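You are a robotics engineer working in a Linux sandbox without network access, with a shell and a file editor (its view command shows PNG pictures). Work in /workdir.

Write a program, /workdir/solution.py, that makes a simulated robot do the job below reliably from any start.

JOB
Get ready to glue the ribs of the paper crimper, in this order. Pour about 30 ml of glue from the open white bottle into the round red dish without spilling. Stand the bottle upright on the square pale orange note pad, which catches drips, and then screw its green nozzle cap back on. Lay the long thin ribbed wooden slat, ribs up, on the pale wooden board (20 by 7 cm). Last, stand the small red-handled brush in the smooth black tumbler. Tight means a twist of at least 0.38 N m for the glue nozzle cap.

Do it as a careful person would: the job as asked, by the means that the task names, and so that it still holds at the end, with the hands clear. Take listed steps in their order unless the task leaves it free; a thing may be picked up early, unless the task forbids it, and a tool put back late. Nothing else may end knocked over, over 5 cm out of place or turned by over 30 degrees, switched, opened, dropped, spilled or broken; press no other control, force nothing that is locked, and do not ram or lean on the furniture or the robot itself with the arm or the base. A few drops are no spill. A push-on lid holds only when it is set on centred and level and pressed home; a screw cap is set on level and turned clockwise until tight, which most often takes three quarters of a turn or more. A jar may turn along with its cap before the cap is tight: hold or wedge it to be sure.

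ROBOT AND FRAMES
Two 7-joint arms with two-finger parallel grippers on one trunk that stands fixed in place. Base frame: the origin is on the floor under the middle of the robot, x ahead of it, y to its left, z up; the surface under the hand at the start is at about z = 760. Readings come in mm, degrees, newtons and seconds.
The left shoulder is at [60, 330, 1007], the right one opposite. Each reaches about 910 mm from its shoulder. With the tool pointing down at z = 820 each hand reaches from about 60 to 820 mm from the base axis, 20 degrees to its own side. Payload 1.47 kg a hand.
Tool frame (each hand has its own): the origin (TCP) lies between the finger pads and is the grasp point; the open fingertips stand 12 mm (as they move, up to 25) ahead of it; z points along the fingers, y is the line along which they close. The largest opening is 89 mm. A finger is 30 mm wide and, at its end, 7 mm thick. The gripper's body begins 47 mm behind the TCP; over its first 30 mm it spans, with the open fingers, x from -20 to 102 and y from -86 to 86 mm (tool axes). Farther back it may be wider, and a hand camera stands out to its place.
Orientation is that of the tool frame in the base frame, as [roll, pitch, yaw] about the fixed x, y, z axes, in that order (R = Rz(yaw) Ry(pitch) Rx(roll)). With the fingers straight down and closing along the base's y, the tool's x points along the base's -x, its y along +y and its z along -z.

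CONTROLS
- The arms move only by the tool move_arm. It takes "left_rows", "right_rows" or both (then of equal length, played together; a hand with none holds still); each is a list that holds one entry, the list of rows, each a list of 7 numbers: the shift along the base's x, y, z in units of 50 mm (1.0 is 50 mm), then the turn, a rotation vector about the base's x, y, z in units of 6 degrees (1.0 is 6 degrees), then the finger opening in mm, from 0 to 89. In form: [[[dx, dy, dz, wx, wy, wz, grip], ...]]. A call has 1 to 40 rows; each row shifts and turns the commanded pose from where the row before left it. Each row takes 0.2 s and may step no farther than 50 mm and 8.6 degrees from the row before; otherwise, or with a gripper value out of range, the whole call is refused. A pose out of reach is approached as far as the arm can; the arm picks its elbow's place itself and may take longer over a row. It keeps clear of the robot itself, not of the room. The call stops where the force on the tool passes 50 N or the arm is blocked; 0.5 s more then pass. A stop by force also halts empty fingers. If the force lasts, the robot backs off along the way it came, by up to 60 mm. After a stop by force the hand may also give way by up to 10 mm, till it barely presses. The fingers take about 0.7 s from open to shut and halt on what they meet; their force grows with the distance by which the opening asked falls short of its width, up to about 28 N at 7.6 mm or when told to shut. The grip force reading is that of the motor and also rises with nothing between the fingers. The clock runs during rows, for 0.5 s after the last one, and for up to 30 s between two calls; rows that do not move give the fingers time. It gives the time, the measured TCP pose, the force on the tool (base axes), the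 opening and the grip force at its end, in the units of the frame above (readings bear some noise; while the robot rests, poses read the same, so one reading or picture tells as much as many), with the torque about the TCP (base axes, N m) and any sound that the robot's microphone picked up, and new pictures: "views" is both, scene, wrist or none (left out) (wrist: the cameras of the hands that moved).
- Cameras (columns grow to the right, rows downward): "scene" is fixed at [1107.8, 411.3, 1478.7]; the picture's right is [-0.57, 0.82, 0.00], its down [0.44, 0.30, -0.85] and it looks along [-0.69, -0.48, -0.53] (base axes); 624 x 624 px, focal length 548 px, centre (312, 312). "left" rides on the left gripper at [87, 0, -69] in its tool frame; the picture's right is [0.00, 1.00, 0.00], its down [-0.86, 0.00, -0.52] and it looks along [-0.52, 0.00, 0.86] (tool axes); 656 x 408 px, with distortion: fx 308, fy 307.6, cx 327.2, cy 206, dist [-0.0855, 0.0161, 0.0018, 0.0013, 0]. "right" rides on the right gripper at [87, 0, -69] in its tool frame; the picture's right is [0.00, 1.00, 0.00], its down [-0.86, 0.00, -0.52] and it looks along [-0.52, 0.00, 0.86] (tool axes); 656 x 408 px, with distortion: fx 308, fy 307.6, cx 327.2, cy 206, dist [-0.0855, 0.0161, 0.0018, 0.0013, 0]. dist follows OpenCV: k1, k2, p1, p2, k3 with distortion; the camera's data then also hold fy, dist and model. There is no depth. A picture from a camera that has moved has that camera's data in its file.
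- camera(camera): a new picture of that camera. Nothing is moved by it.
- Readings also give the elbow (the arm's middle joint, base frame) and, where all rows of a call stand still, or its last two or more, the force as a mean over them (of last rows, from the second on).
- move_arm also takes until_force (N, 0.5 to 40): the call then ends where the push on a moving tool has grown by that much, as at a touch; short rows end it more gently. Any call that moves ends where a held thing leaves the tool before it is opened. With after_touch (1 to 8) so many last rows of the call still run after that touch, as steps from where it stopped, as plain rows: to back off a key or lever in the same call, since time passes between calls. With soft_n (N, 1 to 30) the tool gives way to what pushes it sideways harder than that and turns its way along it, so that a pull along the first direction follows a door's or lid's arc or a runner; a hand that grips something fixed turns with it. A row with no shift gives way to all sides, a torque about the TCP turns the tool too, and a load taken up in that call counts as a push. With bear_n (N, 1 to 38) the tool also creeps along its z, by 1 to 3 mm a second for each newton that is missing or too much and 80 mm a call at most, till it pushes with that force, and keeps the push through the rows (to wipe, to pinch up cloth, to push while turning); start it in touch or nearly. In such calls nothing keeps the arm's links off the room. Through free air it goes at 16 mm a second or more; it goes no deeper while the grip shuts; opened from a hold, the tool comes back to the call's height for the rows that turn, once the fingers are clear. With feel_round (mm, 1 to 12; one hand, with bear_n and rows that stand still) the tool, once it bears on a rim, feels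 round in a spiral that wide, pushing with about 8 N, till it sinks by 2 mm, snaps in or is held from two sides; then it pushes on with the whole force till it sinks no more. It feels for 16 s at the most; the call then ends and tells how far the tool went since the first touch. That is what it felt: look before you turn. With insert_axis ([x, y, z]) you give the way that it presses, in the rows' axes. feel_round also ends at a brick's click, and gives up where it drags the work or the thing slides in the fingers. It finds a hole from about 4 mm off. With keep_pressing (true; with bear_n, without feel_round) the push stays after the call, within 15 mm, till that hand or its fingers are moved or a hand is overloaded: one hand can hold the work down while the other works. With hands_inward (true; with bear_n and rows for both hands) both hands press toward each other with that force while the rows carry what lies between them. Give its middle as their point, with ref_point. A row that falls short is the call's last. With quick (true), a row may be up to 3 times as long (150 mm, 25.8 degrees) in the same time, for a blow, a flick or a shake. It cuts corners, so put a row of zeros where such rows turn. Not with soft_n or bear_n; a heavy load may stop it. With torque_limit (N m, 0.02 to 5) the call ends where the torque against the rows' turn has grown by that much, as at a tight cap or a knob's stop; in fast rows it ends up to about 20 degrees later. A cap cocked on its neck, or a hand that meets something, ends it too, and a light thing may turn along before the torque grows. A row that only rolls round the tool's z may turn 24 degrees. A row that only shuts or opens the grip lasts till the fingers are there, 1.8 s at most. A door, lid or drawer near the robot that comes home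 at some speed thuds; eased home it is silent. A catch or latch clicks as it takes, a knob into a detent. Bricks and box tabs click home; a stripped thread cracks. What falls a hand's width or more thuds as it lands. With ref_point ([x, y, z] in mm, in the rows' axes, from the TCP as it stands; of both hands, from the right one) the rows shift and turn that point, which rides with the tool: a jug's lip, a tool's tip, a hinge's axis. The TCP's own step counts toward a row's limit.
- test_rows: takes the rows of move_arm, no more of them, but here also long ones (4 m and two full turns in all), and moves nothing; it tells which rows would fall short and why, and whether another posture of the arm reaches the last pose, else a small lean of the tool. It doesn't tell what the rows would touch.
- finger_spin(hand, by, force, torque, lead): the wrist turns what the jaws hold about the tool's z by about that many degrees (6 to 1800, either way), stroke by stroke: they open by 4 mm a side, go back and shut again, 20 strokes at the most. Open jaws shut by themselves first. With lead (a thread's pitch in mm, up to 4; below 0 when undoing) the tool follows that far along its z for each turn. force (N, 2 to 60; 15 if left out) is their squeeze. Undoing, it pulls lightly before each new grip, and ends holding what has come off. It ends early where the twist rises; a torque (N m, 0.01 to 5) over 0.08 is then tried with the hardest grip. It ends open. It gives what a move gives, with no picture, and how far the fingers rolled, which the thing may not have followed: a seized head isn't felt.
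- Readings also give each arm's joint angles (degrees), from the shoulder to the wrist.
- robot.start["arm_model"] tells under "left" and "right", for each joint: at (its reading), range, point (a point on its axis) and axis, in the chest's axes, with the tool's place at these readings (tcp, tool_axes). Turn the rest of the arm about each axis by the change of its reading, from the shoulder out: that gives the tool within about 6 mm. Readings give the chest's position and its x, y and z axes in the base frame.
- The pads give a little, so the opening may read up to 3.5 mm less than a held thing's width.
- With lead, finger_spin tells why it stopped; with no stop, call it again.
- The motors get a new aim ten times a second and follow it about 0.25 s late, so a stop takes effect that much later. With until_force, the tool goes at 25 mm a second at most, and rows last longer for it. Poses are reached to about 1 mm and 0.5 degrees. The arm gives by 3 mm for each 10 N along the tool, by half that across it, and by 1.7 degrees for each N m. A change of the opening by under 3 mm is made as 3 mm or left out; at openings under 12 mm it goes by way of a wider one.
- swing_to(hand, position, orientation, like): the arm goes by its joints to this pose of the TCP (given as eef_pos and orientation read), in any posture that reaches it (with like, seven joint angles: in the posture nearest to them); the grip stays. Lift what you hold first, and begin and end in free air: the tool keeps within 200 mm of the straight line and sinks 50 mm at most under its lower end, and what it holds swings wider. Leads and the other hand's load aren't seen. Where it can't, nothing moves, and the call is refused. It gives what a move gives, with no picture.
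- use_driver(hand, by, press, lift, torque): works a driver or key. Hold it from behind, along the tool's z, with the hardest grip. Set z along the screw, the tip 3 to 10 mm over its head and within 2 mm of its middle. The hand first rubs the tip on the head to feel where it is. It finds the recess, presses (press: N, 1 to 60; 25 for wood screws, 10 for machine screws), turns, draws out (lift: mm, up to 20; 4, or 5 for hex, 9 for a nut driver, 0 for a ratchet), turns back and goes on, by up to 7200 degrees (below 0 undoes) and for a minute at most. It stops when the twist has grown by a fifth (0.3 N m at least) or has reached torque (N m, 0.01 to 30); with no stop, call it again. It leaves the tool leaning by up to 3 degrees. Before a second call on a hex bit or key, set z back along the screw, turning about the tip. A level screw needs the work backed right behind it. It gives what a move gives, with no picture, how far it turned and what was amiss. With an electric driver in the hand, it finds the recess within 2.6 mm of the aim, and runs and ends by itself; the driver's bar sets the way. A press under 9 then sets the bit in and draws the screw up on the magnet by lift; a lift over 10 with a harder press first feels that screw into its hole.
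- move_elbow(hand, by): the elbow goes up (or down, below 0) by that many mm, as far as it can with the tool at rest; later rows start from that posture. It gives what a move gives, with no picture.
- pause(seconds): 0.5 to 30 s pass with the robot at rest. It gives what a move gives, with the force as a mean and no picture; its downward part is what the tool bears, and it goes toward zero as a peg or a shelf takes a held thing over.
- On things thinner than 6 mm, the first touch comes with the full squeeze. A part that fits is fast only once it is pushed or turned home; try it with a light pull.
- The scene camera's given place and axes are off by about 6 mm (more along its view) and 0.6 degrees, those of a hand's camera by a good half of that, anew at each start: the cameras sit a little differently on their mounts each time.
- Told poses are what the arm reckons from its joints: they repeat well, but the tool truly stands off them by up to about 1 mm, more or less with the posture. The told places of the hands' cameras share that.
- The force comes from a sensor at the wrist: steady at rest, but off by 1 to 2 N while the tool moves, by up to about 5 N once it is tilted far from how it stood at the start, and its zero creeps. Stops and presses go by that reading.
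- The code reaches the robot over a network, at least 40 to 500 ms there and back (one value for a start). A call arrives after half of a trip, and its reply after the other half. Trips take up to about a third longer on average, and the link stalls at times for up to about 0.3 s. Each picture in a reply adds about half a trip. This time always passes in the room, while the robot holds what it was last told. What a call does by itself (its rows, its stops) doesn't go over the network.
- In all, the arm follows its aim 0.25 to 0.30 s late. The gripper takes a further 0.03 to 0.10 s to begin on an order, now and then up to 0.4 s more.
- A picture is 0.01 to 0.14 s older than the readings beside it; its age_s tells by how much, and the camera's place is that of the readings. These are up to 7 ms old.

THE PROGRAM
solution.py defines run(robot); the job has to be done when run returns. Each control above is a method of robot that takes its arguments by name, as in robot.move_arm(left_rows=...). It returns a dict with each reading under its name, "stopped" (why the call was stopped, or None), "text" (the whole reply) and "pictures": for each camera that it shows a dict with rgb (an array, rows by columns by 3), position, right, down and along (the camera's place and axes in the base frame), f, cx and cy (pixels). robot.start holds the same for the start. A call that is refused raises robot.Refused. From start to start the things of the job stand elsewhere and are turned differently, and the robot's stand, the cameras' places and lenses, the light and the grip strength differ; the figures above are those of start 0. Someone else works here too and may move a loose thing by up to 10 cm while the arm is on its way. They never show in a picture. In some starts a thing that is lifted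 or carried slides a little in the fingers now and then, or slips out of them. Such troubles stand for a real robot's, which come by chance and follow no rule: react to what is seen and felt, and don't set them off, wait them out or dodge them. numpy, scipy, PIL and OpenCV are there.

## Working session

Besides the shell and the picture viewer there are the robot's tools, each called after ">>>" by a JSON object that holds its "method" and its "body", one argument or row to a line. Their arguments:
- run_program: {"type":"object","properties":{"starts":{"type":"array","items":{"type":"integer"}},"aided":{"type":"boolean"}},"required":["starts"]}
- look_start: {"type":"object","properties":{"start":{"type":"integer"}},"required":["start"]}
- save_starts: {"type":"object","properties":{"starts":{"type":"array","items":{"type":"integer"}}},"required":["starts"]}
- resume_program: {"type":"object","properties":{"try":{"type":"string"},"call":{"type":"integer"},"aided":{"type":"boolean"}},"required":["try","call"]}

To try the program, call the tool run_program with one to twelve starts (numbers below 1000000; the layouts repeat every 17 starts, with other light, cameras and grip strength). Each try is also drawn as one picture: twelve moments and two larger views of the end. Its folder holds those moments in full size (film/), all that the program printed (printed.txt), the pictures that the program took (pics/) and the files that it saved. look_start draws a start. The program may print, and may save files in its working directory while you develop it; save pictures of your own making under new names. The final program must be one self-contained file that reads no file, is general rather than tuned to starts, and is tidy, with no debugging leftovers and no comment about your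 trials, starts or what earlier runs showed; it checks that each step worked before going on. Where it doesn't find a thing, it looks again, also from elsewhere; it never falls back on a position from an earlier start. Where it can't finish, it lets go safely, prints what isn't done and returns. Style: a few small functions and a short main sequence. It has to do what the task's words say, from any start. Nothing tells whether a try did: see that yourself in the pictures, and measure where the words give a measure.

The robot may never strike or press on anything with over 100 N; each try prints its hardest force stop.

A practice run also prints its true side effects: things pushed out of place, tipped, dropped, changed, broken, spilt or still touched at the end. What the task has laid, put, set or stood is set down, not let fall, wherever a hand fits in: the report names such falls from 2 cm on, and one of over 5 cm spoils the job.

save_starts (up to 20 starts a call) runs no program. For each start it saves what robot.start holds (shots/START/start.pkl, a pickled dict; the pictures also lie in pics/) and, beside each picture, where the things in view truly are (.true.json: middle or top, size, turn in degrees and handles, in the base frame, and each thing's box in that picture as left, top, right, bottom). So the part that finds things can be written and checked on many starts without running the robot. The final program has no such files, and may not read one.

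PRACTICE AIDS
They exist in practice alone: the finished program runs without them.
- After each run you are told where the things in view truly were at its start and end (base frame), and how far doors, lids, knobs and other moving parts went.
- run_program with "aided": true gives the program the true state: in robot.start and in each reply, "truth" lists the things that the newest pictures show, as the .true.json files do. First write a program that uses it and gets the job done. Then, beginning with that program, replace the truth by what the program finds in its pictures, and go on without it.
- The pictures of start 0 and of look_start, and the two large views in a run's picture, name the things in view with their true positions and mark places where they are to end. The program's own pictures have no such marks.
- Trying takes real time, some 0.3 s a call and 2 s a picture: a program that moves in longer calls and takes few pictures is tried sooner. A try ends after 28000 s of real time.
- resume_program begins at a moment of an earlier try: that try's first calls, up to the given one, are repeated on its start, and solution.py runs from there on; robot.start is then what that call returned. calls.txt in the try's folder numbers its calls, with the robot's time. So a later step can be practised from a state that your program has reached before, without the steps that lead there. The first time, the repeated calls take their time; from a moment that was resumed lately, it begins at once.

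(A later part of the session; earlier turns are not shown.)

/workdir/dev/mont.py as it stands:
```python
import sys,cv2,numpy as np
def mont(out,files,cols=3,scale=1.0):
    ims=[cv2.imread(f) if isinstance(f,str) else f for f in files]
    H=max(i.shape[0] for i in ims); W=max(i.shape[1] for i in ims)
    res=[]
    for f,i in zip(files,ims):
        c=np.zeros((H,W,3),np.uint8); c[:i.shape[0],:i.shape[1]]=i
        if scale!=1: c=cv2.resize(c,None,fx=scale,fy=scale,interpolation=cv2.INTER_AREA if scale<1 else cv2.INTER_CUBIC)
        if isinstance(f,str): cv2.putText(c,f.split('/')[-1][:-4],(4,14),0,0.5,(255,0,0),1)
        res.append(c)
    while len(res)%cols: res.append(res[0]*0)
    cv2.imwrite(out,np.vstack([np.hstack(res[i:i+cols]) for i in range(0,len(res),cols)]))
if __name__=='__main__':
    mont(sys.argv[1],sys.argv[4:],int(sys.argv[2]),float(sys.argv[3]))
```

View /workdir/start0/pics/000_scene.png

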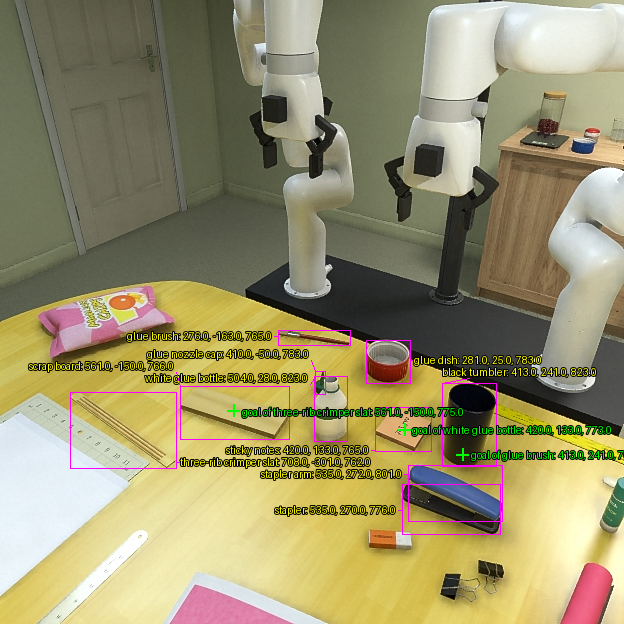

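```bash
cd /workdir/dev && export OMP_NUM_THREADS=1 OPENBLAS_NUM_THREADS=1; python g1.py; cp ../my/m.png ../my/m1.png; ls ../runs/005_start12/pics/*.png | xargs -n1 basename | tr '\n' ' '; grep -E "WEIGH|tilt" ../runs/005_start12/printed.txt | cut -c1-120; P=../runs/005_start12/pics; python mont.py ../my/m.png 3 0.75 $P/038_right.png $P/04[3-9]_right.png $P/054_right.png $P/064_right.png $P/104_right.png $P/122_right.png
```

```text
038_right [-6.3 -0.8 -1. ] 0.64 [ 11.   9. 162.]
047_right [-6.9 -1.3  1.6] 0.54 [ 25.  31. 111.]
054_right [-6.9 -1.3  1.5] 0.54 [ 25.  31. 111.]
064_right [-6.4 -0.6 -1. ] 0.64 [ 12.  10. 162.]
065_left [1.6 3.6 2.9] 0.54 [ 10. 150. 192.]
104_right [-6.8 -1.8  1.7] 0.52 [ 26.  33. 106.]
113_right [-6.9 -1.8  1.7] 0.51 [ 26.  33. 106.]
122_right [-6.2 -0.7 -1.3] 0.64 [ 12.  10. 162.]
123_left [1.6 3.7 3. ] 0.54 [ 10. 150. 192.]
160_right [-6.8 -1.4  2. ] 0.52 [ 27.  34. 101.]
168_right [-6.8 -1.4  2.1] 0.51 [ 27.  34. 101.]
176_right [-6.4 -0.6 -1. ] 0.63 [ 13.  10. 162.]
177_left [1.5 3.6 2.8] 0.54 [ 10. 150. 192.]
037_left [1.7 3.8 2.4] 0.53 [ 10. 150. 192.]
037_left.png 038_right.png 043_right.png 045_right.png 047_right.png 050_right.png 052_right.png 054_right.png 058_right.png 061_right.png 064_right.png 065_left.png 091_left.png 102_right.png 104_right.png 107_right.png 109_right.png 111_right.png 113_right.png 117_right.png 119_right.png 122_right.png 123_left.png 147_left.png 157_right.png 160_right.png 162_right.png 164_right.png 166_right.png 168_right.png 171_right.png 174_right.png 176_right.png 177_left.png 201_left.png WEIGH [2.17, 0.84, 2.15, 0.86, 2.12] 1.2974999999999999 {'name': 'white glue bottle', 'centre': [521.0, -166.0, 823.0], 
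tilt90 t 56.5 [372.0, 24.0, 845.2] [179.8, 25.0, 57.7] F [0.3, -0.1, -1.9] None T [-0.01, 0.06, -0.01] w 39.6 28.1 q [13
tilt75 t 68.3 [372.1, 23.4, 843.2] [-179.9, 9.9, 58.1] F [-0.3, -0.3, -1.8] None T [0.03, -0.05, 0.02] w 39.6 28.1 q [2.
tilt60 t 69.6 [374.8, 26.8, 842.8] [-180.0, -5.1, 58.2] F [-0.5, -0.3, -0.9] None T [0.05, -0.09, 0.0] w 39.6 27.5 q [-7
WEIGH [2.47, 1.16, 2.41, 1.18, 2.34] 1.2375000000000003 {'name': 'white glue bottle', 'centre': [522.0, -166.0, 823.0], 
tilt93 t 136.5 [372.6, 24.8, 845.4] [179.8, 28.2, 57.8] F [0.2, -0.8, -1.5] None T [0.09, 0.04, -0.05] w 39.6 27.4 q [15
tilt75 t 148.3 [372.8, 23.0, 843.2] [-179.8, 9.8, 58.0] F [0.3, -1.1, -0.7] None T [0.18, 0.03, -0.02] w 39.6 26.5 q [2.
tilt60 t 150.4 [373.4, 26.5, 843.1] [179.9, -4.8, 58.0] F [0.1, -0.6, -0.7] None T [0.1, 0.01, 0.01] w 39.6 27.2 q [-6.7
WEIGH [2.28, 1.2, 2.22, 1.4, 2.32] 0.9600000000000004 {'name': 'white glue bottle', 'centre': [521.0, -166.0, 823.0], 's
tilt96 t 214.7 [372.9, 25.3, 847.0] [180.0, 30.9, 58.0] F [0.2, -1.3, -1.6] None T [0.14, 0.05, -0.06] w 39.6 27.3 q [18
tilt75 t 226.8 [371.8, 23.8, 842.5] [-180.0, 10.0, 58.3] F [-0.7, -1.0, -0.9] None T [0.14, -0.1, 0.0] w 39.6 27.4 q [3.
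tilt60 t 228.3 [374.6, 27.3, 843.0] [-180.0, -4.9, 57.7] F [-0.2, -0.7, -0.3] None T [0.1, -0.03, 0.01] w 39.6 27.4 q [-
WEIGH [2.37, 1.45, 2.32, 1.46, 2.32] 0.8775 {'name': 'white glue bottle', 'centre': [522.0, -167.0, 823.0], 'size': [58.
```

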